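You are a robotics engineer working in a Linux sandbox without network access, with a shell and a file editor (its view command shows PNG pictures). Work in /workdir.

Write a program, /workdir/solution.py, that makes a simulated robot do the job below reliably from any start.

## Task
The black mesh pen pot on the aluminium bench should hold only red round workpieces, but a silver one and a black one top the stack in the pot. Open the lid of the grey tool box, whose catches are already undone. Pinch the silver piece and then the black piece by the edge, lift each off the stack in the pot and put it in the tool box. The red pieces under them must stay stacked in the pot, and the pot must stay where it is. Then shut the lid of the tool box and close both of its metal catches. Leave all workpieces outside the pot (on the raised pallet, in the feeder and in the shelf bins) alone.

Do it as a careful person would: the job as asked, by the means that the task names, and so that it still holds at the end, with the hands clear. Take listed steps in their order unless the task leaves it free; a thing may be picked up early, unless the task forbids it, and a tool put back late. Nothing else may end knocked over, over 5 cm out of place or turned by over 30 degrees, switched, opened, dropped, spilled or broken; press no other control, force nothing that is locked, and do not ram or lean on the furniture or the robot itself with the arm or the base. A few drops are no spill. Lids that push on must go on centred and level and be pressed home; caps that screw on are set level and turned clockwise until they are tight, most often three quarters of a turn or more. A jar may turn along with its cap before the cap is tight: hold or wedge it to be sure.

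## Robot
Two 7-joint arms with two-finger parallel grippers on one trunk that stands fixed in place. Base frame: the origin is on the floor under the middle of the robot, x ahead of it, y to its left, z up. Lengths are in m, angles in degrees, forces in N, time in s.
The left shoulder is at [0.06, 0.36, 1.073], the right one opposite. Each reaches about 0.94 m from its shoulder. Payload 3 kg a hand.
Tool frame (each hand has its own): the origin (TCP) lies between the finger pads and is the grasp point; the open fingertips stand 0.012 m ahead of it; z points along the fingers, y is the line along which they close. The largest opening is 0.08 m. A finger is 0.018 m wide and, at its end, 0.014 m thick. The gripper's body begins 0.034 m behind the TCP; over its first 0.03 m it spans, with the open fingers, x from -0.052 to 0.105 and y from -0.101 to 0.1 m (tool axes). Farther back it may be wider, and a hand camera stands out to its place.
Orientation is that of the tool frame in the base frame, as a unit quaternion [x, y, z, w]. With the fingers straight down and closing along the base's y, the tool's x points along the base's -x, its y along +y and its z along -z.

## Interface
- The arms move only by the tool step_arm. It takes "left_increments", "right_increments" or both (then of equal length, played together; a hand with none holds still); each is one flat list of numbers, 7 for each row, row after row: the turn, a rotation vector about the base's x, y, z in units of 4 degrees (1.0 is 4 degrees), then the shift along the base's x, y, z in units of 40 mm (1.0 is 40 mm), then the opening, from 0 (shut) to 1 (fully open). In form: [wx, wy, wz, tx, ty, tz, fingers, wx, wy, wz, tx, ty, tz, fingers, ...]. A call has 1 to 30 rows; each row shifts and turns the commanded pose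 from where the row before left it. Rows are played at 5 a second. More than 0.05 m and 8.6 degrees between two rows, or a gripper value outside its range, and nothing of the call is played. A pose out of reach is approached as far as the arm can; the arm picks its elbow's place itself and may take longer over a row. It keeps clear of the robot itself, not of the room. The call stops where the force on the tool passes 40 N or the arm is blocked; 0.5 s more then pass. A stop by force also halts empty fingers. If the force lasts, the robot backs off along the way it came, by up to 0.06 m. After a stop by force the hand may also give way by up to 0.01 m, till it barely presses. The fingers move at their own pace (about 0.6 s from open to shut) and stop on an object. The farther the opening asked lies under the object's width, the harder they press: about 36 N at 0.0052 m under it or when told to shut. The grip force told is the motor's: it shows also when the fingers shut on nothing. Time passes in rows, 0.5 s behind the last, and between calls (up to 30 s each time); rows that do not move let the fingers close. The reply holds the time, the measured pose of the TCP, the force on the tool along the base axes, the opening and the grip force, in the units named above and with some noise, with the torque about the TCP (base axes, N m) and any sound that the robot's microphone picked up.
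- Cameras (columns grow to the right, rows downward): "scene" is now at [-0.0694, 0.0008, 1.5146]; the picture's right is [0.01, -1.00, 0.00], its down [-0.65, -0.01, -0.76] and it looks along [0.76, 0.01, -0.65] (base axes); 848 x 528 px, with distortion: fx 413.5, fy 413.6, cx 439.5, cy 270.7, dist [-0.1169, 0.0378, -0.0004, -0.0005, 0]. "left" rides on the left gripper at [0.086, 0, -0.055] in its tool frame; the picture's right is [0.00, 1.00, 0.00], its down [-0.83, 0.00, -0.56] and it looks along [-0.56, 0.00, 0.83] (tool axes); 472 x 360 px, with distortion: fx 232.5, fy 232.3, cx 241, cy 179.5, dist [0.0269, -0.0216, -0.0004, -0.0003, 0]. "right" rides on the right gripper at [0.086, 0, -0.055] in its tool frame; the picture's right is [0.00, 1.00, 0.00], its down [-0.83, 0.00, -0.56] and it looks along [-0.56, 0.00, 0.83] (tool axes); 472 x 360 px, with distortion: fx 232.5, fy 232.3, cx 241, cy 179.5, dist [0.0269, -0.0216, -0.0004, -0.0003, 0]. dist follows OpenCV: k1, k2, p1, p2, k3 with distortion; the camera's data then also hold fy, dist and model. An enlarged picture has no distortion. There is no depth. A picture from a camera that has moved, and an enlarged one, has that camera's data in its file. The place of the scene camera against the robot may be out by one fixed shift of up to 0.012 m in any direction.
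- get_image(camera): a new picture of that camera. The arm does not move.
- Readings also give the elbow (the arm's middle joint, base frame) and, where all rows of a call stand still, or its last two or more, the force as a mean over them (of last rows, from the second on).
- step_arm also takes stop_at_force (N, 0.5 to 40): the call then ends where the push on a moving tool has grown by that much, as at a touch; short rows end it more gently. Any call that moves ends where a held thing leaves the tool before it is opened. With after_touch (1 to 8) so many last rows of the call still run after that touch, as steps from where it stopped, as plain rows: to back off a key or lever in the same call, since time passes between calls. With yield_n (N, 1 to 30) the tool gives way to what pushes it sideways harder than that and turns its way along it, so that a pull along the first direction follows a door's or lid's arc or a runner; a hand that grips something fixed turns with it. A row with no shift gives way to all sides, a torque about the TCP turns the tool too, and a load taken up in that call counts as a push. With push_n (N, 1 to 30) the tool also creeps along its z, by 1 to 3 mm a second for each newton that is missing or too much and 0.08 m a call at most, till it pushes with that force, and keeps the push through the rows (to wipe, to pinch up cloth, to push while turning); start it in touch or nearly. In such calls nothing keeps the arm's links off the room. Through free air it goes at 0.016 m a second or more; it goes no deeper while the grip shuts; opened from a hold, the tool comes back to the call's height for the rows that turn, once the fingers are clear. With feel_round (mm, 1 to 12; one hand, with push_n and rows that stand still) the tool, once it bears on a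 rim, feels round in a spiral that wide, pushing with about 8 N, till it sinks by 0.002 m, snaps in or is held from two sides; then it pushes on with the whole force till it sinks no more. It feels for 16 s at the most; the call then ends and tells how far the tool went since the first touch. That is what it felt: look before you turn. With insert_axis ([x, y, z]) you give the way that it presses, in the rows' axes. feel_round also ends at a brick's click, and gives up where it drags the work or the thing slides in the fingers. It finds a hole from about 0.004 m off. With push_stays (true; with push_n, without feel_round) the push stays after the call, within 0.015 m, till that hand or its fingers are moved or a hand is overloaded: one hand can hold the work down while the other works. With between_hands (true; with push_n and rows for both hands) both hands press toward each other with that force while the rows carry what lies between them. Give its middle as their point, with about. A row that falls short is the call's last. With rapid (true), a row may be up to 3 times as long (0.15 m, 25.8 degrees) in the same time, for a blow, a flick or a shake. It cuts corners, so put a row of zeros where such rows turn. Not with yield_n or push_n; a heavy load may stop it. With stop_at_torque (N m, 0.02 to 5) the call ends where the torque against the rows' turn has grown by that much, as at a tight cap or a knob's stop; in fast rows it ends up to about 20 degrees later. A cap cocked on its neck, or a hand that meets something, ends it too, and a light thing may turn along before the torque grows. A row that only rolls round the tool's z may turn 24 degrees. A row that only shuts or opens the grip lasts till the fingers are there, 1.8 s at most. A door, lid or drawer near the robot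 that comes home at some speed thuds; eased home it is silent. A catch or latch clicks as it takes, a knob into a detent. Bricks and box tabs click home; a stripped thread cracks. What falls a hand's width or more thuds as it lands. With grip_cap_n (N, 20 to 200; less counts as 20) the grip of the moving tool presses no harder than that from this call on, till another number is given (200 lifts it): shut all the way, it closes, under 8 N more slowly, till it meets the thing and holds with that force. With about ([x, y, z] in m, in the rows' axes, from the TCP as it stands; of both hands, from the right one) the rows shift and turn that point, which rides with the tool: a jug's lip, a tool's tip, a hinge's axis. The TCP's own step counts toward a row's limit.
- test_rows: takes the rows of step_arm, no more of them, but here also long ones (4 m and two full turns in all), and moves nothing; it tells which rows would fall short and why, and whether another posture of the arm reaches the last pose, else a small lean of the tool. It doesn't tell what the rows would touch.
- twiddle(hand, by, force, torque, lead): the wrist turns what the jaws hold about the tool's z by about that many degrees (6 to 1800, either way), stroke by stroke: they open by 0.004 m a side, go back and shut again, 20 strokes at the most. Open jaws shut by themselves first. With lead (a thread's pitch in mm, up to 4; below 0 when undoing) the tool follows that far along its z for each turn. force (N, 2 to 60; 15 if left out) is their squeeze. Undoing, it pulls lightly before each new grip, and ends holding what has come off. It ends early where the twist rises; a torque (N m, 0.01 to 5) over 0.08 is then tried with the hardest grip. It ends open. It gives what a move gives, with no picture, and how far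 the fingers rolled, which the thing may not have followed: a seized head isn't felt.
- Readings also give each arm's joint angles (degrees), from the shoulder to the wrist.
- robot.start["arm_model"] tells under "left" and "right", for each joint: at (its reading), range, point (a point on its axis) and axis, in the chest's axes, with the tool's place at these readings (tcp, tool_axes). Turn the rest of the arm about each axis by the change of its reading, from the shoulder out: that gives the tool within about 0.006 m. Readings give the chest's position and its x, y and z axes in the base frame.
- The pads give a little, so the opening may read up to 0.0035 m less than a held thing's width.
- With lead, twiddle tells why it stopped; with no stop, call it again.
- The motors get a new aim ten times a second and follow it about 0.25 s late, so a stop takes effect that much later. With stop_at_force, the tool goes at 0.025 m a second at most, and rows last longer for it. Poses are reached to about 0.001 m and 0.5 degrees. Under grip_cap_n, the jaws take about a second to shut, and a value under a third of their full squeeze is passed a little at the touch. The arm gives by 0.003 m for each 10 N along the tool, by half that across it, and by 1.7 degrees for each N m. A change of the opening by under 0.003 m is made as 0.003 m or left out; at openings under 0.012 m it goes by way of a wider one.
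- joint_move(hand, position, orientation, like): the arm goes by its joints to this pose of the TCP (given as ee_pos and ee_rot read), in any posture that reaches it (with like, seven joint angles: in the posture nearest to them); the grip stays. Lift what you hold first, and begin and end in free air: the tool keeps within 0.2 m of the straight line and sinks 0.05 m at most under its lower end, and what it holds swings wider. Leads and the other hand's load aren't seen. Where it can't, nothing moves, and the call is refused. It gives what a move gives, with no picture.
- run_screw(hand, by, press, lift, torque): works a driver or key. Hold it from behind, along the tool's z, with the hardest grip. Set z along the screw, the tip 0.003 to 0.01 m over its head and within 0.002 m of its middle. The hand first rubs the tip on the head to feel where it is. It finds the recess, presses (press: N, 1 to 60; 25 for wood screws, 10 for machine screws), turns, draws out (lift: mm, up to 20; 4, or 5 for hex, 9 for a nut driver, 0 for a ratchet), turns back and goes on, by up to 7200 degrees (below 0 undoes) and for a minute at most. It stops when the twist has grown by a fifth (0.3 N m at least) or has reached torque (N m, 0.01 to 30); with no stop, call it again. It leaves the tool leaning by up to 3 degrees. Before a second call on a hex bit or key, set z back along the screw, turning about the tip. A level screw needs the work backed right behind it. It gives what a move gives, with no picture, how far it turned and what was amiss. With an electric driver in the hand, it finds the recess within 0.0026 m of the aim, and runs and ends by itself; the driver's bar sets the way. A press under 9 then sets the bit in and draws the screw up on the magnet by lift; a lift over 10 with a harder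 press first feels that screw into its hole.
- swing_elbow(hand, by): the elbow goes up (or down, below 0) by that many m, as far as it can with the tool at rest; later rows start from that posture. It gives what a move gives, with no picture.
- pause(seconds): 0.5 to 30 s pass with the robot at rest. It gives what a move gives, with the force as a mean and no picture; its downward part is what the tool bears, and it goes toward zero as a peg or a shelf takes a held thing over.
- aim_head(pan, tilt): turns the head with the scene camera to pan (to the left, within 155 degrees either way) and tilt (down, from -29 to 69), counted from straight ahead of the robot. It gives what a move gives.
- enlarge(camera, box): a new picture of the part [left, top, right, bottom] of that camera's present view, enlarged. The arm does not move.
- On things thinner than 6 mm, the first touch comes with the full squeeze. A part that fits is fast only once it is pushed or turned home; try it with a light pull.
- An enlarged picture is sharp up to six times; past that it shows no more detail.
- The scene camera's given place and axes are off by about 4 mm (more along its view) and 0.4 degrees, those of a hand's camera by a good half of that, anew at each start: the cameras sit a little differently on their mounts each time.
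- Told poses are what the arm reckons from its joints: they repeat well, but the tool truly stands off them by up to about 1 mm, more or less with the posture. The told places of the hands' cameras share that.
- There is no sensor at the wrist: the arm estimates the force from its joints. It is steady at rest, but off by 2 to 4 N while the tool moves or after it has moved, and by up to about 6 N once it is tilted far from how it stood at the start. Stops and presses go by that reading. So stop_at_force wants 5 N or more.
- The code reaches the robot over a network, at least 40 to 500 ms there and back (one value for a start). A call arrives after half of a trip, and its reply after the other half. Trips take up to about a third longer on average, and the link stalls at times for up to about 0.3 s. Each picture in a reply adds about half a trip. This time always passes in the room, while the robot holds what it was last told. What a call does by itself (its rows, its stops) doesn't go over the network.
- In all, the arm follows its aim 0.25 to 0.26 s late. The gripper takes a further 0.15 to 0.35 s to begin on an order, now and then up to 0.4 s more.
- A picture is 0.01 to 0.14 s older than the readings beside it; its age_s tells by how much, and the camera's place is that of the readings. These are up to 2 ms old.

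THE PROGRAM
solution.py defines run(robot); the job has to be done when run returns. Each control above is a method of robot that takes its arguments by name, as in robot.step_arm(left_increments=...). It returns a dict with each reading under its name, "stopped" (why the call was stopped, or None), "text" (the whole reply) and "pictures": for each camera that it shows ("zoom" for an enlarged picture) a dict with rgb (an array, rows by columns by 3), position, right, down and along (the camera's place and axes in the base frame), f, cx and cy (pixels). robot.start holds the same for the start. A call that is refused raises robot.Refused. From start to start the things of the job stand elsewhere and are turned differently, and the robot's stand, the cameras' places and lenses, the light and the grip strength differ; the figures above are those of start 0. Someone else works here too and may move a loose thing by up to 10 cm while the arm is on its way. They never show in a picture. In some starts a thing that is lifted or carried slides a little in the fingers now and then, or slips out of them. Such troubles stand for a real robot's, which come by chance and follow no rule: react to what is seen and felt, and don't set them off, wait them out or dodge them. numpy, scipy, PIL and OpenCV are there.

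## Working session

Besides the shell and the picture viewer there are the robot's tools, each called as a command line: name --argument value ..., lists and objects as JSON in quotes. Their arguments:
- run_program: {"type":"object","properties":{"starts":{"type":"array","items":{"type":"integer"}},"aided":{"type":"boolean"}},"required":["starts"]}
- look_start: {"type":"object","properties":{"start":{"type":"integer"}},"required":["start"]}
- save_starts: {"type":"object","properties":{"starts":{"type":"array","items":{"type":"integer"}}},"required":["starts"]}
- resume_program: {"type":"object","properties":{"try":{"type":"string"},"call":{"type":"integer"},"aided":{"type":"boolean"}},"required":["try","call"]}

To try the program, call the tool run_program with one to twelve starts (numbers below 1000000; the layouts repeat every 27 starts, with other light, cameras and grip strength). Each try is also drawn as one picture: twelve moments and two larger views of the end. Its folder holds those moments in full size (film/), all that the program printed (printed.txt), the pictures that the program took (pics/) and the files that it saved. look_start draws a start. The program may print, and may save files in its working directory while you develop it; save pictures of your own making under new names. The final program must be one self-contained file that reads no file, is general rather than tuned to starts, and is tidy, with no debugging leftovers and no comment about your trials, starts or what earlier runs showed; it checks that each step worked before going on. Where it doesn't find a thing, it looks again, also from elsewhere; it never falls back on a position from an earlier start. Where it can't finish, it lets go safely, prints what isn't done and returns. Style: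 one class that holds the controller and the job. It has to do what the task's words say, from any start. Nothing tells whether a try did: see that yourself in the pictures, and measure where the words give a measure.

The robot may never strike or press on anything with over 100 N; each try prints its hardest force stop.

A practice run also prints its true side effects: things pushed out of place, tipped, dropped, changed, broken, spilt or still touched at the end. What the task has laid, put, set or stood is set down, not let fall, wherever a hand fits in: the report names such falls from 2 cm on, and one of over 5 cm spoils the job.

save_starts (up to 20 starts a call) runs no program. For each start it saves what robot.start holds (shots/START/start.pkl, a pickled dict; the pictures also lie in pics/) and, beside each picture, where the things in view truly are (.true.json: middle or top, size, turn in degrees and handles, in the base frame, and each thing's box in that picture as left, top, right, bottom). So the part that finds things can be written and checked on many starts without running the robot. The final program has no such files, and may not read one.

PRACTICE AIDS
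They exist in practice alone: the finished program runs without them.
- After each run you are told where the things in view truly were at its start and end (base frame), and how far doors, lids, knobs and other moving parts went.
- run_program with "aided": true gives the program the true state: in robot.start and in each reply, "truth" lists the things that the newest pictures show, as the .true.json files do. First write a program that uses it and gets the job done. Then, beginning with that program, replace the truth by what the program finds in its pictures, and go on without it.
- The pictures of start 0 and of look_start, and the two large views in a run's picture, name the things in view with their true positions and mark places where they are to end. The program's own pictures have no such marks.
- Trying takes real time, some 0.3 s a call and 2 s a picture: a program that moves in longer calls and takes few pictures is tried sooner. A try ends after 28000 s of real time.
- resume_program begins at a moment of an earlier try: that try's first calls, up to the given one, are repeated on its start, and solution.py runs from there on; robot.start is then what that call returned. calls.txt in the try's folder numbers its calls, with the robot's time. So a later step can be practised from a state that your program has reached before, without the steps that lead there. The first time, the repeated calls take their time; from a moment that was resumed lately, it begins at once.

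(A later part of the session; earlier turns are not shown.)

```bash
cd /workdir && sed -n 1,420p solution.py
```

```text
"""Move the silver and the black workpiece from the pen pot into the tool box.

The program keeps one estimate of the scene (box, lid, pot, bench height and the mounting errors
of the cameras) and updates it by fitting the outlines of the things to every picture.  Each step
is chosen from many ways to do it, by the reach of the arms and their distance from all things.

Box frame: origin on the bench under the box's middle, u from the catches to the hinge, v along
the hinge, z up.  Lengths are in metres and angles in degrees.
"""
import itertools
from types import SimpleNamespace as Record

import cv2
import numpy as np
from scipy.sparse.csgraph import dijkstra
from scipy.spatial.transform import Rotation

HANDS = ('left', 'right')
EX, EY, EZ = np.eye(3)

# The bench, and how high the other things near the job stand on it.
BENCH_HEIGHT, CLUTTER_HEIGHT = 0.78, 0.07
WORK_MIDDLE, WORK_REACH = (0.6, 0.0), 0.45

# Tool box.
HALF_U, HALF_V, RIM, WALL = 0.0987, 0.1993, 0.123, 0.003
LID_FOOT, LID_TOP, LID_OPEN = 0.124, 0.177, 105.0
HINGE = np.array([0.104, 0.0, 0.124])
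TAB = np.array([-0.1055, 0.0, 0.1295])
TAB_WIDTH = 0.070
LID_KNOBS = ((-0.1088, 0, TAB_WIDTH / 2), (-0.1075, 0.112, 0.018), (-0.1075, -0.112, 0.018))
HANDLE_TOP = 0.209
CATCH_PIVOT = np.array([-0.1026, 0.112, 0.092])
CATCH_OPEN, CATCH_LENGTH, CATCH_HALF, CATCH_FACE, CATCH_LIP = 100.0, 0.047, 0.019, 0.0075, 0.0125

# Control box with the colour tester and the feeder, from the foot of its green key.
GREEN_KEY, BLUE_KEY, STOP_COLLAR = np.array([(0, 0, 0.058), (0, -0.041, 0.058), (0.005, -0.093, 0.056)])
PANEL_BLOCKS = [((-0.065, -0.14, 0), (0.07, 0.22, 0.063)), ((-0.025, -0.07, 0), (0.035, 0.08, 0.07)),
                ((-0.02, 0.035, 0), (0.035, 0.08, 0.085)), ((-0.025, -0.12, 0), (0.03, -0.066, 0.105)),
                ((0.07, -0.14, 0), (0.21, 0.34, 0.08)), ((0.125, 0.125, 0), (0.2, 0.2, 0.215))]

# Pen pot and workpieces; the stack stands on an eraser.
POT_RADIUS, POT_HEIGHT, WIRE = 0.040, 0.098, 0.0018
PIECE_RADIUS, PIECE_HEIGHT, STACK_FOOT = 0.020, 0.0225, 0.0155
STACK = ('red', 'red', 'red', 'black', 'silver')
TO_MOVE = ('silver', 'black')
RED_TINT, SILVER_LEVEL = 0.12, 75
SLANTS = (0, 18, 36, 54, 72, 90)

# Gripper, in the tool frame.
FULL_WIDTH, EMPTY_WIDTH, FINGER_PLAY = 0.080, 0.006, 0.016
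LENS, LENS_AXIS = np.array([(0.086, 0, -0.055), (-0.56, 0, 0.83)])
FINGERTIP = np.array([0.009, 0.014, 0.012])
FINGER_EDGES = (((0.0088, 0.0093, -0.005), (0.0088, 0.0091, 0.011), EY),
                ((0.008, 0.0074, -0.006), (-0.008, 0.0074, -0.006), EY),
                ((0.0088, 0.001, 0.0098), (0.0088, 0.008, 0.0098), EZ),
                ((-0.0088, 0.001, -0.005), (-0.0088, 0.007, -0.005), -EZ))
DOWN = np.diag([-1.0, 1.0, -1.0])
HAND_BALLS = np.array(
    [(0, y, z, r) for y in np.linspace(-0.08, 0.08, 8) for z, r in ((-0.057, 0.023), (-0.085, 0.026))]
    + [(x, y, -0.044, 0.011) for x in (-0.011, 0.011) for y in np.linspace(-0.092, 0.092, 11)]
    + [(0, y, z, 0.018) for y in (-0.088, 0.088) for z in (-0.07, -0.105)]
    + [(-0.038, y, z, 0.016) for y in (-0.007, 0.007) for z in (-0.052, -0.069)]
    + [(0.088, 0, -0.064, 0.023), (0.062, 0, -0.079, 0.013), (0.04, 0, -0.088, 0.013)]
    + [(x, y * side, -0.128, r) for x, y, r in ((-0.03, 0.03, 0.033), (-0.048, 0.052, 0.027)) for side in (-1, 1)]
    + [(0, 0, -0.125, 0.047), (0, 0, -0.16, 0.047), (0, 0, -0.2, 0.055), (0, 0, -0.245, 0.055)])
HAND_HULL = np.array([(0, -0.06, -0.075, 0.055), (0, 0.06, -0.075, 0.055), (0, 0, -0.01, 0.05),
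                      (0.08, 0, -0.07, 0.035), (0, 0, -0.14, 0.07), (0, 0, -0.23, 0.06)])

# Trunk and arms.
MAST_BALLS = np.array([(-0.12, 0, z, 0.09) for z in np.arange(0.8, 1.6, 0.12)])
REST_POINT = np.array([0.33, 0.46, 1.30])
ELBOW_STRETCHED = 36.0
MOST_TRIES, MOST_REPEATS = 10, 4
ROW_TIME, ROW_SHIFT, ROW_TURN, MOST_ROWS = 0.2, 0.04, 4.0, 30

# Places in the estimate: box x, y, yaw; lid angle; catch angles; bench height; pot x, y; middle and axis
# of the piece in question; control box x, y, yaw; shift and turn of each camera and of a single view.
BOX, LID, CATCHES, BENCH = [0, 1, 2], 3, [4, 5], 6
POT, PIECE, PANEL = [7, 8], list(range(9, 15)), [15, 16, 17]
CAMERA = {name: list(range(18 + 6 * i, 24 + 6 * i)) for i, name in enumerate(('scene', *HANDS))}
VIEW = list(range(36, 42))


def turn(axis, degrees):
    """Rotation matrices about unit axes; broadcasts over leading dimensions."""
    angle = np.radians(np.asarray(degrees, float))[..., None, None]
    cross = np.cross(np.eye(3), np.asarray(axis, float)[..., None, :])
    return np.eye(3) + np.sin(angle) * cross + (1 - np.cos(angle)) * (cross @ cross)


def turn_between(start, end):
    """Rotation vectors (radians) that carry one orientation into the other."""
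    change = end @ np.swapaxes(start, -1, -2)
    return Rotation.from_matrix(change.reshape(-1, 3, 3)).as_rotvec().reshape(change.shape[:-1])


def length(vectors):
    return np.sqrt((np.asarray(vectors) ** 2).sum(-1))


def unit(vectors):
    return vectors / np.maximum(length(vectors), 1e-9)[..., None]


def apply(matrices, vectors):
    return (matrices @ np.asarray(vectors, float)[..., None])[..., 0]


def place_balls(shape, point, axes):
    """Balls (x, y, z, radius) that are given in the tool frame, at one or many tool poses."""
    centres = shape[:, :3] @ np.swapaxes(axes, -1, -2) + point[..., None, :]
    return np.concatenate([centres, np.broadcast_to(shape[:, 3:], centres.shape[:-1] + (1,))], -1)


def shortfall(value, enough):
    """A cost that grows from 0 to 1 as a value falls from enough to nothing."""
    return np.maximum(1 - value / enough, 0) ** 2


class Job:
    """The controller of both arms, and the job that it does."""

    class Trouble(Exception):
        """A step did not go as planned."""

    def __init__(self, robot):
        self.robot = robot
        self.reading = robot.start
        self.arms = {hand: self.read_arm(hand) for hand in HANDS}
        self.way_out = dict.fromkeys(HANDS)
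        self.opening = dict.fromkeys(HANDS, FULL_WIDTH)
        self.held = dict.fromkeys(HANDS)
        self.state = np.zeros(VIEW[-1] + 1)
        self.spread = np.eye(len(self.state)) * 1e-8
        self.state[BENCH] = BENCH_HEIGHT
        self.state[CATCHES] = CATCH_OPEN
        self.loosen([BENCH], 0.001)
        self.loosen(CAMERA['scene'], [0.007] * 3 + [0.4] * 3)
        for hand in HANDS:
            self.loosen(CAMERA[hand], [0.002, 0.002, 0.003] + [0.25] * 3)
        self.box_found = self.pot_found = self.panel_found = False
        self.stacked = len(STACK)
        self.stowed = {}
        self.tidy_shots = self.plan = self.taken = self.fell_at = None
        self.failed_plans = []
        self.lid_swung = self.clicked = False
        self.rest = {hand: self.rest_posture(hand) for hand in HANDS}

    # ------------------------------------------------------------------ the scene's geometry

    def frame(self, part, state=None, angle=None):
        """Orientation and origin of a part in the base frame, at its estimated or a given angle."""
        state = self.state if state is None else state
        if part == 'pot':
            return np.eye(3), np.append(state[POT], state[BENCH])
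        if part == 'piece':
            middle, axis = state[PIECE[:3]], unit(state[PIECE[3:]])
            across = unit(np.cross(axis, (1, 0.3, -1.6)))
            return np.column_stack([across, np.cross(axis, across), axis]), middle
        x, y, yaw = state[PANEL if part == 'panel' else BOX]
        axes, origin = turn(EZ, yaw), np.array([x, y, state[BENCH]])
        if part == 'lid':
            swing = turn(EY, state[LID] if angle is None else angle)
            return axes @ swing, origin + apply(axes, HINGE - apply(swing, HINGE))
        if part in CATCHES:
            return axes @ turn(-EY, state[part]), origin + axes @ self.catch_pivot(part)
        return axes, origin

    @staticmethod
    def catch_pivot(catch):
        return CATCH_PIVOT * [1, 1 if catch == CATCHES[0] else -1, 1]

    def locate(self, part, points, state=None, angle=None):
        """Points given in a part's frame, in the base frame."""
        axes, origin = self.frame(part, state, angle)
        return apply(axes, points) + origin

    def in_box(self, points, margin=0.0):
        """Whether points lie in or over the box, or within a margin round it."""
        axes, origin = self.frame('body')
        return (np.abs((points - origin) @ axes)[..., :2] - margin < [HALF_U, HALF_V]).all(-1)

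    def on_pot(self, point):
        return length(point - self.locate('pot', POT_HEIGHT * EZ)) < POT_RADIUS + 0.015

    @staticmethod
    def solids():
        """The tool box as blocks: {part: [(low corner, high corner), ...]}."""
        u, v = HALF_U, HALF_V

        def walls(low, high):
            return [((-u, -v, low), (WALL - u, v, high)), ((u - WALL, -v, low), (u, v, high)),
                    ((-u, -v, low), (u, WALL - v, high)), ((-u, v - WALL, low), (u, v, high))]
        roof = [((-u, -v, LID_TOP - WALL), (u, v, LID_TOP))]
        knobs = [((front, at - half, LID_FOOT), (-u, at + half, LID_FOOT + 0.011)) for front, at, half in LID_KNOBS]
        handle = [((-0.006, -0.082, LID_TOP), (0.006, 0.082, HANDLE_TOP))]
        catch = [((-CATCH_FACE, -CATCH_HALF, 0), (0.002 - CATCH_FACE, CATCH_HALF, CATCH_LENGTH)),
                 ((-CATCH_LIP, -CATCH_HALF, CATCH_LENGTH - 0.002), (0, CATCH_HALF, CATCH_LENGTH))]
        return {'body': walls(0, RIM), 'lid': walls(LID_FOOT, LID_TOP) + roof + knobs + handle,
                CATCHES[0]: catch, CATCHES[1]: catch}

    @staticmethod
    def line(part, start, end, bright=(0, 0, 0), spacing=0.012):
        """Marks along a straight edge; `bright` points to its brighter side, where that is known."""
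        start, end = np.array(start, float), np.array(end, float)
        count = max(3, int(length(end - start) / spacing))
        points = start + ((np.arange(count) + 1) / (count + 1))[:, None] * (end - start)
        return Record(part=part, points=points, along=np.tile(unit(end - start), (count, 1)),
                      bright=np.tile(np.array(bright, float), (count, 1)))

    @staticmethod
    def ring(part, radius, height, outward=0.0, upward=0.0):
        """Marks round a level circle, brighter `outward` and `upward` where that is known."""
        spokes = apply(turn(EZ, np.arange(0, 360, 10)), EX)
        return Record(part=part, points=radius * spokes + height * EZ, along=np.cross(EZ, spokes),
                      bright=outward * spokes + upward * EZ)

    def rectangle(self, part, inset, height, outward=0.0, upward=0.0):
        corners = np.array([(-1, -1, 0), (1, -1, 0), (1, 1, 0), (-1, 1, 0)]) * [HALF_U - inset, HALF_V - inset, 0]
        return [self.line(part, a + height * EZ, b + height * EZ, outward * unit(a + b) + upward * EZ)
                for a, b in zip(corners, np.roll(corners, -1, axis=0))]

    def shell_marks(self, shot=None):
        """The edges of the box's body and lid; shut, they have a dark seam between them."""
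        marks = self.rectangle('body', 0, 0.0005, upward=-1) + self.rectangle('lid', -0.0005, LID_TOP)
        if self.state[LID] < 2:
            marks += self.rectangle('body', 0, RIM + 0.001, upward=1)
        else:
            marks += self.rectangle('body', 0.0018, RIM, outward=1) + self.rectangle('lid', 0.0004, LID_FOOT)
        for u, v in itertools.product((-HALF_U, HALF_U), (-HALF_V, HALF_V)):
            marks += [self.line('body', (u, v, 0), (u, v, RIM)), self.line('lid', (u, v, LID_FOOT), (u, v, LID_TOP))]
        return marks

    def catch_marks(self, catch):
        marks = [self.line(catch, (-CATCH_FACE, v, 0.004), (-CATCH_FACE, v, CATCH_LENGTH), spacing=0.004)
                 for v in (-CATCH_HALF, CATCH_HALF)]
        return marks + [self.line(catch, (u, -CATCH_HALF, z), (u, CATCH_HALF, z), spacing=0.005)
                        for u, z in ((0, CATCH_LENGTH), (-CATCH_FACE, CATCH_LENGTH))]

    def front_marks(self, shot):
        """The tab and the knobs on the lid, and the catches."""
        marks, low, top = [], LID_FOOT + 0.0015, LID_FOOT + 0.0098
        for front, middle, half in LID_KNOBS:
            marks.append(self.line('lid', (front, middle - half, low), (front, middle + half, low), spacing=0.006))
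            for v in (middle - half, middle + half):
                marks += [self.line('lid', (front, v, LID_FOOT), (front, v, top)),
                          self.line('lid', (front, v, top), (-HALF_U, v, top))]
        return marks + self.catch_marks(CATCHES[0]) + self.catch_marks(CATCHES[1])

    def box_marks(self, shot):
        return self.shell_marks() + self.front_marks(shot)

    @staticmethod
    def only(mark, kept):
        return Record(part=mark.part, points=mark.points[kept], along=mark.along[kept], bright=mark.bright[kept])

    def pot_marks(self, shot):
        """The near half of the pot's foot, and both sides of its wire rim."""
        eye = shot.eye - self.frame('pot')[1]
        foot = self.ring('pot', POT_RADIUS, 0.001, outward=1)
        marks = [self.only(foot, foot.bright @ unit(eye * [1, 1, 0]) > -0.1)]
        for side in (-1, 1):
            rim = self.ring('pot', POT_RADIUS - WIRE, POT_HEIGHT - WIRE)
            rim.bright = side * unit(np.cross(rim.along, eye - rim.points))
            rim.points = rim.points + WIRE * rim.bright
            marks.append(rim)
        return marks

    def piece_marks(self, shot):
        """The edges of a piece that face a camera."""
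        axes, middle = self.frame('piece')
        eye = (shot.eye - middle) @ axes
        marks = []
        for end in (-0.5, 0.5):
            rim = self.ring('piece', PIECE_RADIUS - 0.0002, 0.99 * end * PIECE_HEIGHT)
            face_seen = 2 * end * unit(eye)[2] > 0.15
            marks.append(self.only(rim, face_seen | (rim.points[:, :2] @ eye[:2] > PIECE_RADIUS ** 2)))
        if length(eye[:2]) > 0.25 * abs(eye[2]) + PIECE_RADIUS:
            grazing, half = np.degrees(np.arccos(PIECE_RADIUS / length(eye[:2]))), PIECE_HEIGHT / 2 * EZ
            for edge in PIECE_RADIUS * apply(turn(EZ, [-grazing, grazing]), unit(eye * [1, 1, 0])):
                marks.append(self.line('piece', edge - half, edge + half, spacing=0.003))
        return marks

    def plain_marks(self, shot):
        """Rings on the faces of a piece that are turned to a camera, along which it should see no edge."""
        axes, middle = self.frame('piece')
        eye = (shot.eye - middle) @ axes
        marks = [self.ring('piece', radius, np.copysign(PIECE_HEIGHT / 2, eye[2]))
                 for radius in (0.005, 0.012) if abs(unit(eye)[2]) > 0.45]
        for height in (-0.005, 0, 0.005):
            band = self.ring('piece', PIECE_RADIUS, height)
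            marks.append(self.only(band, (unit(eye - band.points) * band.points).sum(-1) > 0.4 * PIECE_RADIUS))
        return marks

    def finger_marks(self, shot):
        """The edges of the fingertips, which tie a hand's camera to its tool."""
        marks = []
        for side in (-1, 1):
            for start, end, bright in FINGER_EDGES:
                ends = (np.array([start, end]) + shot.width / 2 * EY) * [1, side, 1]
                marks.append(self.line('tool', *ends, np.multiply(bright, [1, side, 1]), spacing=0.0015))
        return marks

    # ------------------------------------------------------------------ pictures

    def read_picture(self, camera, picture):
        rgb = picture['rgb'].astype(np.float32)
        shade = np.log(cv2.GaussianBlur(rgb.mean(2), (0, 0), 0.8) + 25)
        slopes = [cv2.Sobel(cv2.GaussianBlur(shade, (0, 0), 1.0), -1, *order, scale=0.25) for order in ((1, 0), (0, 1))]
        return Record(camera=camera, eye=np.array(picture['position']), rgb=cv2.GaussianBlur(rgb, (0, 0), 1.0),
                      axes=np.array([picture[key] for key in ('right', 'down', 'along')]),
                      focal=np.array([picture['f'], picture.get('fy', picture['f'])]),
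                      centre=np.array([picture['cx'], picture['cy']]), dist=picture.get('dist', np.zeros(5)),
                      shade=shade, slopes=np.dstack(slopes),
                      robot=np.concatenate([self.own_balls(hand, camera) for hand in HANDS]),
                      tool=self.pose(camera) if camera in HANDS else None, width=self.reading.get(camera + '_width'))

    def project(self, shot, points, state=None):
        """Pixels of points in the base frame, and whether they lie in the picture."""
        state = self.state if state is None else state
        error = state[CAMERA[shot.camera]] + state[VIEW]
        local = (points - shot.eye) @ shot.axes.T - error[:3]
        local = local - np.cross(np.radians(error[3:]), local)
        x, y = np.moveaxis(np.clip(local[..., :2] / np.maximum(local[..., 2:], 0.01), -1.6, 1.6), -1, 0)
        k1, k2, p1, p2, k3 = shot.dist
        r2 = x * x + y * y
        scale = 1 + r2 * (k1 + r2 * (k2 + r2 * k3))
        pixels = np.stack([x * scale + 2 * p1 * x * y + p2 * (r2 + 2 * x * x),
                           y * scale + 2 * p2 * x * y + p1 * (r2 + 2 * y * y)], -1) * shot.focal + shot.centre
        inside = ((pixels > 3) & (pixels < np.array(shot.shade.shape[::-1]) - 4)).all(-1)
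        return pixels, inside & (local[..., 2] > 0.02) & (r2 < 2.4)

    @staticmethod
    def sample(image, pixels):
        pixels = np.asarray(pixels, np.float32)
        values = cv2.remap(image, pixels.reshape(len(pixels), -1, 2), None, cv2.INTER_LINEAR,
                           borderMode=cv2.BORDER_REPLICATE)
        return values.reshape(pixels.shape[:-1] + image.shape[2:])

    def tint(self, shot, points, channels):
        """How far some colour channels outweigh the others at points (rows, columns, 3)."""
        pixels, inside = self.project(shot, points)
        rgb = self.sample(shot.rgb, pixels)
        excess = rgb[..., channels].min(-1) - np.delete(rgb, channels, -1).max(-1)
        return inside * np.maximum(excess, 0) / (rgb.sum(-1) + 30)

    def unhidden(self, shot, points, by_pieces=True):
        """Which points are hidden neither by the robot nor by the box or the pieces."""
        rays = unit(shot.eye - points)
        reach = length(shot.eye - points)[:, None]
        starts = points + 0.003 * rays
        balls = np.vstack([shot.robot, self.piece_balls()]) if by_pieces else shot.robot
        offsets = balls[None, :, :3] - starts[:, None]
        depth = np.clip((offsets * rays[:, None]).sum(-1), 0, reach)
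        clear = (length(offsets - depth[..., None] * rays[:, None]) > balls[:, 3]).all(1)
        for part, blocks in self.solids().items() if self.box_found else ():
            axes, origin = self.frame(part)
            hits = (np.array(blocks) - ((starts - origin) @ axes)[:, None, None]) / (rays @ axes + 1e-9)[:, None, None]
            enter, leave = hits.min(2).max(-1), hits.max(2).min(-1)
            clear &= ~((leave > np.maximum(enter, 0)) & (enter < reach)).any(1)
        return clear

    def mark_points(self, shot, marks, state=None):
        """Points, edge directions and bright sides of marks, in the base frame."""
        frames = {part: shot.tool[::-1] if part == 'tool' else self.frame(part, state)
                  for part in {mark.part for mark in marks}}
        return (np.vstack([m.points @ frames[m.part][0].T + frames[m.part][1] for m in marks]),
                np.vstack([m.along @ frames[m.part][0].T for m in marks]),
                np.vstack([m.bright @ frames[m.part][0].T for m in marks]))

    def edge_profiles(self, shot, marks, reach):
        """Edge strength across each visible mark, `reach` pixels to either side."""
        points, along, bright = self.mark_points(shot, marks)
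        pixels, seen = self.project(shot, points)
        if marks[0].part != 'tool':
            seen &= self.unhidden(shot, points, marks[0].part != 'piece')
        index = np.flatnonzero(seen)
        if not len(index):
            return None
        tangent = unit(self.project(shot, points + 0.001 * along)[0] - pixels)[index]
        normal = tangent @ [[0, 1], [-1, 0]]
        side = np.sign(((self.project(shot, points + 0.001 * bright)[0] - pixels)[index] * normal).sum(-1))[:, None]
        steps = np.arange(-np.ceil(reach) - 1, np.ceil(reach) + 1.1, 0.5)
        strip = (pixels[index, None, None] + steps[:, None, None] * normal[:, None, None]
                 + np.arange(-2, 3)[:, None] * tangent[:, None, None])
        profile = self.sample(shot.shade, strip).mean(-1)
        slope = profile[:, 4:] - profile[:, :-4]
        return Record(index=index, pixels=pixels[index], normal=normal, steps=steps[2:-2],
                      strength=np.where(side == 0, np.abs(slope), np.maximum(side * slope, 0)),
                      scale=shot.focal[0] / length(points[index] - shot.eye))

    def find_edges(self, shot, marks, reach):
        """For each visible mark, the offset (pixels) and the contrast of the edge that suits it best."""
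        edges = self.edge_profiles(shot, marks, reach)
        if edges is None:
            return None
        before, here, after = edges.strength[:, :-2], edges.strength[:, 1:-1], edges.strength[:, 2:]
        peaks = np.where((here > before) & (here >= after), here, 0)
        best = np.argmax(np.sqrt(peaks) * np.exp(-(edges.steps[1:-1] / reach) ** 2), axis=1)
        pick = np.arange(len(best)), best
        bend = np.minimum(before[pick] - 2 * here[pick] + after[pick], -1e-6)
        edges.offset = edges.steps[1:-1][best] + np.clip(0.25 * (before[pick] - after[pick]) / bend, -0.25, 0.25)
        edges.contrast = np.clip((peaks[pick] - 0.015) / 0.04, 0, 1)
        return edges

    def agreement(self, shots, outline):
        """How many marks of `outline(shot)` have an edge in their place, and how many are visible."""
        matched = total = 0.0
        for shot in shots:
            edges = self.find_edges(shot, outline(shot), 4)
            if edges is not None:
                matched += (edges.contrast * np.exp(-(edges.offset / (1.2 + 0.001 * edges.scale)) ** 2)).sum()
                total += len(edges.index)
        return matched, total

    def loosen(self, places, spread):
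        """Forget what is known of some entries of the estimate, beyond the given spread."""
        self.spread[places, :] = 0
        self.spread[:, places] = 0
```

```bash
cd /workdir && sed -n 420,800p solution.py
```

```text
        self.spread[:, places] = 0
        self.spread[places, places] = np.square(spread)

    def refine(self, shot, marks, slack=0.006):
        """Update the estimate from one picture (a robust, iterated Kalman step on the edges)."""
        self.state[VIEW] = 0
        self.loosen(VIEW, [1e-6] * 6 if marks[0].part == 'tool' else [0.0004] * 3 + [0.06] * 3)
        prior, prior_weight = self.state.copy(), np.linalg.inv(self.spread)
        others = [i for name in CAMERA if name != shot.camera for i in CAMERA[name]]
        free = [i for i in range(len(prior)) if i not in others]
        scale = shot.focal[0] / length(self.mark_points(shot, marks)[0] - shot.eye).min()
        weight = prior_weight
        for reach in np.geomspace(np.clip(slack * scale, 3, 25), 2.5, 6):
            edges = self.find_edges(shot, marks, reach)
            if edges is None:
                break
            slopes = np.zeros((len(edges.index), len(prior)))
            for i in free:
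                nudged = self.state + 1e-4 * np.eye(len(prior))[i]
                pixels = self.project(shot, self.mark_points(shot, marks, nudged)[0][edges.index], nudged)[0]
                slopes[:, i] = ((pixels - edges.pixels) * edges.normal).sum(-1) / 1e-4
            noise = 1.0 + (0.0002 if marks[0].part == 'tool' else 0.0015) * edges.scale
            step = np.zeros(len(prior))
            for tolerance in np.array([1.0, 0.5, 0.3, 0.3]) * reach:
                trust = edges.contrast / (1 + ((edges.offset - slopes @ step) / tolerance) ** 2) ** 2 / noise ** 2
                weight = prior_weight + slopes.T @ (trust[:, None] * slopes)
                step = np.linalg.solve(weight, slopes.T @ (trust * edges.offset) + prior_weight @ (prior - self.state))
            self.state += step
        self.spread = np.linalg.inv(weight)
        self.state[VIEW] = 0

    def slopes_at(self, shot, marks, shifts):
        """The picture's slope across and along marks when they are moved by each of the shifts."""
        points, along, bright = self.mark_points(shot, marks)
        points = points + shifts[:, None]
        pixels, inside = self.project(shot, points)
        tangent = unit(self.project(shot, points + 0.001 * along)[0] - pixels)
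        normal = tangent @ [[0, 1], [-1, 0]]
        side = np.sign(((self.project(shot, points + 0.001 * bright)[0] - pixels) * normal).sum(-1))
        slopes = self.sample(shot.slopes, pixels) * inside[..., None]
        across = (slopes * normal).sum(-1)
        return np.where(side == 0, np.abs(across), side * across), (slopes * tangent).sum(-1)

    def scan(self, shot, marks, shifts):
        """How well shifted marks meet strong edges."""
        return np.tanh(4 * self.slopes_at(shot, marks, shifts)[0]).mean(1)

    def likeness(self, shot, marks, shifts):
        """How well shifted marks run the same way as the edges under them, however faint these are."""
        across, along = np.square(self.slopes_at(shot, marks, shifts))
        return ((across - along) / (across + along + 0.02 ** 2)).mean(1)

    def top_view(self, shot, image, grid, height):
        """A picture drawn onto a level plane, and where the camera sees that plane."""
        points = np.dstack([grid, np.full(grid.shape[:2], self.state[BENCH] + height)])
        pixels, inside = self.project(shot, points)
        return self.sample(image, pixels), inside

    def search_box(self, shots, centre, reach, yaws):
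        """Likely poses of the box, from the votes of its level edges over a grid of places."""
        cell, border = 0.005, 66
        count = int(reach / cell)
        ticks = np.arange(-count - border, count + border + 1) * cell
        grid = np.dstack(np.meshgrid(centre[0] + ticks, centre[1] + ticks))
        places = grid[border:-border, border:-border]

        def gather(image, points):
            cells = np.rint(points[:, :2] / cell).astype(int) + border
            return sum(image[j:j + 2 * count + 1, i:i + 2 * count + 1] for i, j in cells)

        level = self.state.copy()
        level[BOX], level[BENCH] = 0, 0
        shut = self.state[LID] < 2
        marks = self.shell_marks()
        if shut:
            bar = np.array([(0.007, -0.07, HANDLE_TOP - 0.006), (0.007, 0.07, HANDLE_TOP - 0.006)])
            marks += [self.line('lid', *bar * [side, 1, 1], side * EX, spacing=0.006) for side in (-1, 1)]
        marks = [self.mark_points(None, [mark], level) for mark in marks]
        marks = [mark for mark in marks if abs(mark[1][0, 2]) < 0.05]
        plain_height = LID_TOP if shut else RIM
        plain = np.array([(u, v, 0) for u in (-0.075, -0.05, 0.05, 0.075) for v in np.linspace(-0.17, 0.17, 9)])
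        votes = np.zeros((len(yaws),) + places.shape[:2], np.float32)
        for shot in shots:
            slopes = {}
            for height in {round(points[0, 2], 3) for points, _, _ in marks} | {plain_height}:
                view, inside = self.top_view(shot, shot.shade, grid, height)
                slopes[height] = [cv2.Sobel(view, -1, *order, scale=0.25) * inside for order in ((1, 0), (0, 1))]
            rough = cv2.blur(np.minimum(np.hypot(*slopes[plain_height]) / np.float32(0.1), 1), (3, 3))
            for vote, axes in zip(votes, turn(EZ, yaws)):
                vote -= (2.0 if shut else 0.5) * gather(rough, plain @ axes.T)
                for points, along, bright in marks:
                    tangent, normal = np.float32(axes @ along[0]), np.float32(axes @ np.cross(along[0], EZ))
                    slope_x, slope_y = slopes[round(points[0, 2], 3)]
                    across = normal[0] * slope_x + normal[1] * slope_y
                    side = float(np.sign((axes @ bright[0]) @ normal - bright[0, 2]))
                    edge = side * across / 2 if side else np.abs(across)
                    edge = np.clip(10 * (edge - np.abs(tangent[0] * slope_x + tangent[1] * slope_y)), 0, 1)
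                    total = gather(cv2.dilate(edge, np.ones((3, 3))), points[::2] @ axes.T)
                    if bright[0, 2]:
                        total *= (shot.eye[:2] - places - (axes @ points[0])[:2]) @ normal[:2] > 0
                    vote += total
        poses = []
        for _ in range(3):
            k, j, i = np.unravel_index(np.argmax(votes), votes.shape)
            poses.append(np.append(places[j, i], yaws[k]))
            votes[np.abs((yaws - yaws[k] + 90) % 180 - 90) < 10, max(j - 5, 0):j + 6, max(i - 5, 0):i + 6] = -1e9
        return poses

    # ------------------------------------------------------------------ the arms' geometry

    def read_arm(self, hand):
        model = self.reading['arm_model'][hand]
        chest, origin = np.array(self.reading['chest axes']), np.array(self.reading['chest position'])
        low, high = np.array(model['range'], float).T
        low[3] = max(low[3], ELBOW_STRETCHED)
        return Record(at=np.array(model['at']), low=low, high=high, side=1 if hand == 'left' else -1,
                      points=np.array(model['point']) @ chest + origin, axes=unit(np.array(model['axis']) @ chest),
                      tcp=np.array(model['tcp']) @ chest + origin,
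                      tool=Rotation.from_matrix((np.array(model['tool_axes']) @ chest).T).as_matrix())

    def pose(self, hand):
        return np.array(self.reading[hand + '_ee_pos']), Rotation.from_quat(self.reading[hand + '_ee_rot']).as_matrix()

    def joints(self, hand):
        return np.array(self.reading[hand + '_joint angles'], float)

    def chain(self, hand, joints):
        """TCP, tool axes, and the point and axis of each joint; broadcasts over postures."""
        arm = self.arms[hand]
        rotation, shift = np.broadcast_to(np.eye(3), joints.shape[:-1] + (3, 3)), 0
        points, axes = [], []
        for j in range(7):
            points.append(rotation @ arm.points[j] + shift)
            axes.append(rotation @ arm.axes[j])
            rotation = rotation @ turn(arm.axes[j], joints[..., j] - arm.at[j])
            shift = points[-1] - rotation @ arm.points[j]
        return rotation @ arm.tcp + shift, rotation @ arm.tool, np.stack(points, -2), np.stack(axes, -2)

    def reach(self, hand, joints, point, axes, steps, relax=False):
        """Postures that reach tool poses with the least joint motion, and by how much they miss.

        With `relax`, spare freedom is used to get away from the ends of the joints."""
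        arm = self.arms[hand]
        for step in range(steps + 1):
            tcp, tool, points, joint_axes = self.chain(hand, joints)
            error = np.concatenate([point - tcp, 0.3 * turn_between(tool, axes)], -1)
            if step == steps:
                return joints, length(error)
            rates = np.concatenate([np.cross(joint_axes, tcp[..., None, :] - points), 0.3 * joint_axes], -1)
            jacobian = np.swapaxes(rates, -1, -2)
            drift = np.zeros_like(joints)
            if relax and step < steps - 4:
                drift = 0.008 * (np.maximum(arm.low + 35 - joints, 0) - np.maximum(joints - arm.high + 35, 0))
            wanted = (error - apply(jacobian, drift))[..., None]
            change = np.degrees(drift + (rates @ np.linalg.solve(jacobian @ rates + 2e-4 * np.eye(6), wanted))[..., 0])
            change *= 20 / np.maximum(np.abs(change).max(-1, keepdims=True), 20)
            joints = np.clip(joints + change, arm.low, arm.high)

    def postures(self, hand, points, axes):
        """Several elbow-up postures for each tool pose, in a new first dimension."""
        arm = self.arms[hand]
        wrist = points - 0.2 * axes[..., 2] - arm.points[1]
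        bearing = np.degrees(np.arctan2(wrist[..., 1], wrist[..., 0])) * np.sign(arm.axes[0, 2])
        seeds = np.array([(0, 0, 0, 110, 0, 70, 0), (45, 25, -45, 110, 0, 70, 0), (-45, 25, 45, 110, 0, 70, 0),
                          (70, -25, -70, 110, 0, 70, 0), (-70, -25, 70, 110, 0, 70, 0)], float)
        joints = seeds[:, None] + bearing[:, None] * np.eye(7)[0]
        tool = self.chain(hand, joints)[1]
        upright = Rotation.from_rotvec(np.cross(tool[..., 2], axes[..., 2]).reshape(-1, 3)).as_matrix()
        tool = upright.reshape(tool.shape) @ tool
        roll = np.arctan2((tool[..., 1] * axes[..., 0]).sum(-1), (tool[..., 0] * axes[..., 0]).sum(-1))
        roll = np.degrees(roll) * np.sign(arm.axes[6] @ arm.tool[:, 2])
        middle = (arm.low[6] + arm.high[6]) / 2
        joints[..., 6] = (roll - middle + 180) % 360 - 180 + middle
        return self.reach(hand, np.clip(joints, arm.low, arm.high), points, axes, 22, relax=True)

    def rest_posture(self, hand):
        """Out of the way at its own side, with the hand's camera on the bench in front."""
        side = self.arms[hand].side
        axes = turn(EZ, -55 * side) @ turn(EY, -15) @ DOWN
        return self.postures(hand, (REST_POINT * [1, side, 1])[None], axes[None])[0][0, 0]

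    @staticmethod
    def finger_balls(point, axes, opening):
        shape = np.array([(0, side * (opening / 2 + y), z, 0.0105) for side in (-1, 1)
                          for y, z in ((0.006, 0.003), (0.012, -0.012), (0.017, -0.027))])
        return place_balls(shape, point, axes)

    def arm_balls(self, hand, points, axes):
        """The links from the base to the wrist as balls (x, y, z, radius)."""
        shoulder, upper, elbow, wrist = (points[..., j, :] for j in (1, 2, 3, 4))
        forearm = axes[..., 4, :] * np.sign((axes[..., 4, :] * (wrist - elbow)).sum(-1))[..., None]
        plate = -self.arms[hand].side * axes[..., 5, :]
        balls = [(shoulder - 0.25 * EZ, 0.09), (shoulder - 0.13 * EZ, 0.075),
                 ((shoulder + upper) / 2, 0.07), (upper, 0.065)]
        balls += [(points[..., j, :] + side * 0.055 * axes[..., j, :], 0.07) for j in (1, 3) for side in (-1, 1)]
        balls += [(wrist - back * forearm + out * plate, radius) for back, out, radius in
                  ((0.36, 0, 0.066), (0.29, 0, 0.066), (0.22, 0.015, 0.066), (0.16, 0.065, 0.042), (0.11, 0.08, 0.038),
                   (0.06, 0.085, 0.04), (0, 0.075, 0.06), (0, 0.03, 0.058), (0, -0.005, 0.056))]
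        return np.stack([np.concatenate([centre, np.full(centre.shape[:-1] + (1,), radius)], -1)
                         for centre, radius in balls], -2)

    def own_balls(self, hand, camera=None):
        """An arm as it stands; for its own camera, only the fingers."""
        point, axes = self.pose(hand)
        balls = [self.finger_balls(point, axes, self.reading[hand + '_width'])]
        if camera != hand:
            balls.append(place_balls(HAND_BALLS, point, axes))
            balls.append(self.arm_balls(hand, *self.chain(hand, self.joints(hand))[2:]))
        return np.vstack(balls)

    def piece_balls(self):
        """The stack and any piece in a hand as balls."""
        heights = np.linspace(STACK_FOOT, self.stack_top() - 0.85 * PIECE_RADIUS, 15 * self.pot_found)
        balls = [np.c_[self.locate('pot', np.outer(heights, EZ)), np.full(len(heights), 0.97 * PIECE_RADIUS)]]
        return np.vstack(balls + [place_balls(np.append(self.held[hand].middle, 0.023)[None], *self.pose(hand))
                                  for hand in HANDS if self.held[hand]])

    def pot_balls(self):
        return np.c_[self.locate('pot', np.outer((0.02, 0.05, 0.08, 0.11), EZ)), np.full(4, POT_RADIUS + 0.008)]

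    def stack_top(self):
        return STACK_FOOT + self.stacked * PIECE_HEIGHT

    def gap(self, balls, lid=None, ignore=()):
        """Least distance from a set of balls to the things of the job and the bench."""
        centres = balls[..., :3]
        nearest = np.full(centres.shape[:-1], 1.0) if 'bench' in ignore else centres[..., 2] - self.state[BENCH]
        solids = self.solids() if self.box_found and 'box' not in ignore else {}
        if self.panel_found:
            solids['panel'] = PANEL_BLOCKS
        for part, blocks in solids.items():
            axes, origin = self.frame(part, angle=lid if part == 'lid' else None)
            local = (centres - origin[..., None, :]) @ axes
            for low, high in blocks:
                x, y, z = (np.maximum(np.maximum(low[k] - local[..., k], local[..., k] - high[k]), 0) for k in range(3))
                nearest = np.minimum(nearest, np.sqrt(x * x + y * y + z * z))
        columns = [(place, PIECE_RADIUS + 0.008, 2 * PIECE_HEIGHT) for place in self.stowed.values()]
        if self.pot_found and 'pot' not in ignore:
            columns += [(self.state[POT], POT_RADIUS, POT_HEIGHT), (self.state[POT], PIECE_RADIUS, self.stack_top())]
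        for foot, radius, height in columns:
            nearest = np.minimum(nearest, np.hypot(np.maximum(length(centres[..., :2] - foot[:2]) - radius, 0),
                                                   np.maximum(centres[..., 2] - self.state[BENCH] - height, 0)))
        return (nearest - balls[..., 3]).min(-1)

    def robot_gap(self, hand, balls, other_joints=None):
        """Least distance from a set of balls to the other arm and the head's mast."""
        other = HANDS[hand == 'left']
        tcp, tool, points, axes = self.chain(other, self.rest[other] if other_joints is None else other_joints)
        others = np.vstack([self.arm_balls(other, points, axes), place_balls(HAND_HULL, tcp, tool), MAST_BALLS])
        nearest = 1.0
        for ball in others:
            nearest = np.minimum(nearest, length(balls[..., :3] - ball[:3]) - ball[3])
        return (nearest - balls[..., 3]).min(-1)

    def lowness(self, balls):
        """How far a set of balls dips towards whatever else stands on the bench round the box."""
        axes, origin = self.frame('body')
        local = (balls[..., :3] - origin) @ axes
        away = length(np.maximum(np.abs(local[..., :2]) - [HALF_U, HALF_V], 0)) + balls[..., 3]
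        return np.maximum(np.minimum(away - 0.04, CLUTTER_HEIGHT) - local[..., 2] + balls[..., 3], 0).max(-1)

    # ------------------------------------------------------------------ planning

    def joint_paths(self, hand, points, axes):
        """Joint angles along routes, how near they come to the joints' ends, and which route each path is of."""
        arm, middle = self.arms[hand], points.shape[1] // 2
        joints, miss = self.postures(hand, points[:, middle], axes[:, middle])
        seeds, routes = np.nonzero(miss < 0.002)
        paths = np.repeat(joints[seeds, routes][:, None], points.shape[1], 1)
        miss = np.zeros(paths.shape[:2])
        for k in [*range(middle - 1, -1, -1), *range(middle + 1, points.shape[1])] if len(routes) else ():
            neighbour = paths[:, k + np.sign(middle - k)]
            paths[:, k], miss[:, k] = self.reach(hand, neighbour, points[routes, k], axes[routes, k], 3)
        margins = np.minimum(paths - arm.low, arm.high - paths).min((1, 2))
        good = (miss.max(1) < 0.001) & (margins > 3)
        return paths[good], margins[good], routes[good]

    def choose(self, route, choices, hands=HANDS):
        """Rank the ways `route(*choice)` of doing a step, each with an arm and its posture."""
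        ways = [route(*choice) for choice in choices]
        lid, touches = ways[0].lid, ways[0].touches
        points, axes = np.array([way.points for way in ways]), np.array([way.axes for way in ways])
        hand_balls = place_balls(HAND_BALLS, points, axes)
        finger_balls = np.array([self.finger_balls(way.points, way.axes, way.opening) for way in ways])
        gaps = np.minimum(self.gap(hand_balls, lid), self.gap(finger_balls, lid, touches)).min(1)
        costs = np.array([way.cost for way in ways]) + 4 * shortfall(gaps, 0.022) + 25 * self.lowness(hand_balls).max(1)
        free, plans = np.flatnonzero((gaps > 0.003) & np.isfinite(costs)), []
        for hand in hands if len(free) else ():
            paths, margins, routes = self.joint_paths(hand, points[free], axes[free])
            if not len(paths):
                continue
            tcp, tool, joint_points, joint_axes = self.chain(hand, paths)
            links = self.arm_balls(hand, joint_points, joint_axes)[..., 2:, :]
            hull = np.concatenate([links, place_balls(HAND_HULL, tcp, tool)], -2)
            link_gaps, own_gaps = self.gap(links, lid).min(1), self.robot_gap(hand, hull[:, ::2]).min(1)
            total = (costs[free[routes]] + 3 * shortfall(margins, 22) + 4 * shortfall(link_gaps, 0.06)
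                     + 4 * shortfall(own_gaps, 0.08) + 25 * self.lowness(links[..., 2:, :]).max(1)
                     + 0.002 * np.abs(np.diff(paths, axis=1)).sum((1, 2)))
            for failed in self.failed_plans:
                total += 3 * (failed.hand == hand) * shortfall(np.abs(paths[:, 0] - failed.path[0]).max(1), 50)
            plans += [Record(hand=hand, choice=choices[free[routes[i]]], path=paths[i], cost=total[i])
                      for i in np.flatnonzero((link_gaps > 0.012) & (own_gaps > 0.02))]
        return sorted(plans, key=lambda plan: self.effort(plan, self.joints(plan.hand)))

    @staticmethod
    def effort(plan, joints):
        """The cost of a plan together with the way to its start from a posture."""
        return plan.cost + 0.003 * np.abs(plan.path[0] - joints).sum()

    def posture_gap(self, hand, joints):
        """Least distance of the whole arm from everything, in each of the postures."""
        tcp, tool, points, axes = self.chain(hand, joints)
        links = self.arm_balls(hand, points, axes)[..., 2:, :]
        balls = [links, place_balls(HAND_BALLS, tcp, tool), self.finger_balls(tcp, tool, self.opening[hand])]
        if self.held[hand]:
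            balls.append(place_balls(np.append(self.held[hand].middle, 0.024)[None], tcp, tool))
        hull = np.concatenate([links, place_balls(HAND_HULL, tcp, tool)], -2)
        return np.minimum(self.gap(np.concatenate(balls, -2)),
                          self.robot_gap(hand, hull, self.joints(HANDS[hand == 'left'])))

    def find_path(self, hand, goal):
        """Postures that lead from where the arm is to a goal posture, through free air."""
        start = self.joints(hand)
        ends = np.array([start, goal])
        end_gaps = self.posture_gap(hand, ends)
        nodes = [start, goal, self.rest[hand]]
        seeds = np.array([start, (start + goal) / 2, goal])
        tcp, tool = self.chain(hand, seeds)[:2]
        inward = unit((self.arms[hand].points[1] - tcp) * [1, 1, 0])
        for up, back in ((0.05, 0), (0.12, 0), (0.2, 0.03), (0.3, 0.08), (0.06, 0.1), (0.15, 0.15), (0.4, 0.2)):
            target = tcp + back * inward
            target[:, 2] = np.minimum(target[:, 2] + up, np.maximum(target[:, 2], REST_POINT[2]))
            nodes += list(self.reach(hand, seeds, target, tool, 8)[0])
        nodes = np.array(nodes)
        nodes = nodes[(np.arange(len(nodes)) < 2) | (self.posture_gap(hand, nodes) > 0.01)]
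        places = self.chain(hand, nodes)[0]
        costs = 0.15 + length(places[:, None] - places) + 0.003 * length(nodes[:, None] - nodes)
        checked = set()
        while True:
            totals, before = dijkstra(costs, indices=0, return_predecessors=True)
            if totals[1] > 500:
                raise self.Trouble('no free path for the arm')
            path = [1]
            while path[0] != 0:
                path.insert(0, before[path[0]])
            legs = set(zip(path, path[1:])) - checked
            if not legs:
                return nodes[path]
            for a, b in legs:
                between = np.linspace(nodes[a], nodes[b], 8 + int(np.abs(nodes[a] - nodes[b]).max() / 2))
                from_ends = length(self.chain(hand, between)[0][:, None] - places[:2])
                wanted = np.minimum((end_gaps - 0.002 + 0.25 * from_ends).min(1), 0.05)
                gaps = self.posture_gap(hand, between)
                lack = (wanted - gaps).max()
                costs[a, b] += 1000 if gaps.min() < min(0.008, end_gaps.min() - 0.002) else 100 * max(lack, 0)
                checked.add((a, b))

    # ------------------------------------------------------------------ routes of the tool

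    def box_route(self, points, axes, opening, touches, cost, lid=None):
        """A route given in the box's frame, in the base frame; the fingers may come near what it `touches`."""
        points = self.locate('body', np.array(points))
        axes = np.broadcast_to(self.frame('body')[0] @ axes, (len(points), 3, 3))
        return Record(points=points, axes=axes, opening=opening, touches=touches, cost=cost, lid=lid)

    def lid_route(self, end, roll, lean_shut, lean_open, standoff):
        """Pinch the lid's tab by its ends and swing it to an angle; the tab turns between the pads."""
        angles = np.append(np.linspace(self.state[LID], end + np.sign(self.state[LID] - end) * 3, 11), end)
        leans = lean_shut + (lean_open - lean_shut) * angles / LID_OPEN
        swing, axes = turn(EY, angles), turn(EY, -leans) @ DOWN
        points = HINGE + apply(swing, TAB - HINGE) - apply(axes, (-0.006, 0, 0.009))
        tips = points[:, None] + apply(axes[:, None], np.linspace(FINGERTIP * [-1, 0, 1], FINGERTIP * [1, 0, 1], 10))
        tips = (tips - HINGE) @ swing + HINGE
        too_deep = np.where(tips[..., 2] > LID_FOOT, tips[..., 0] + HALF_U + 0.002, 0).max(1)
        points -= np.maximum(too_deep, 0)[:, None] * swing[..., 0]
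        points = [points[0] - standoff * axes[0, :, 2], *points, points[-1] - 0.035 * axes[-1, :, 2]]
        keep = [0, *range(len(angles)), -1]
        cost = ((lean_shut - 38) / 25) ** 2 + (max(lean_open + 15, 0) / 25) ** 2
        cost += 0.3 * (roll != 0) + 15 * (0.07 - standoff)
        return self.box_route(points, axes[keep] @ turn(EZ, roll), FULL_WIDTH, ('box',), cost, angles[keep])
```

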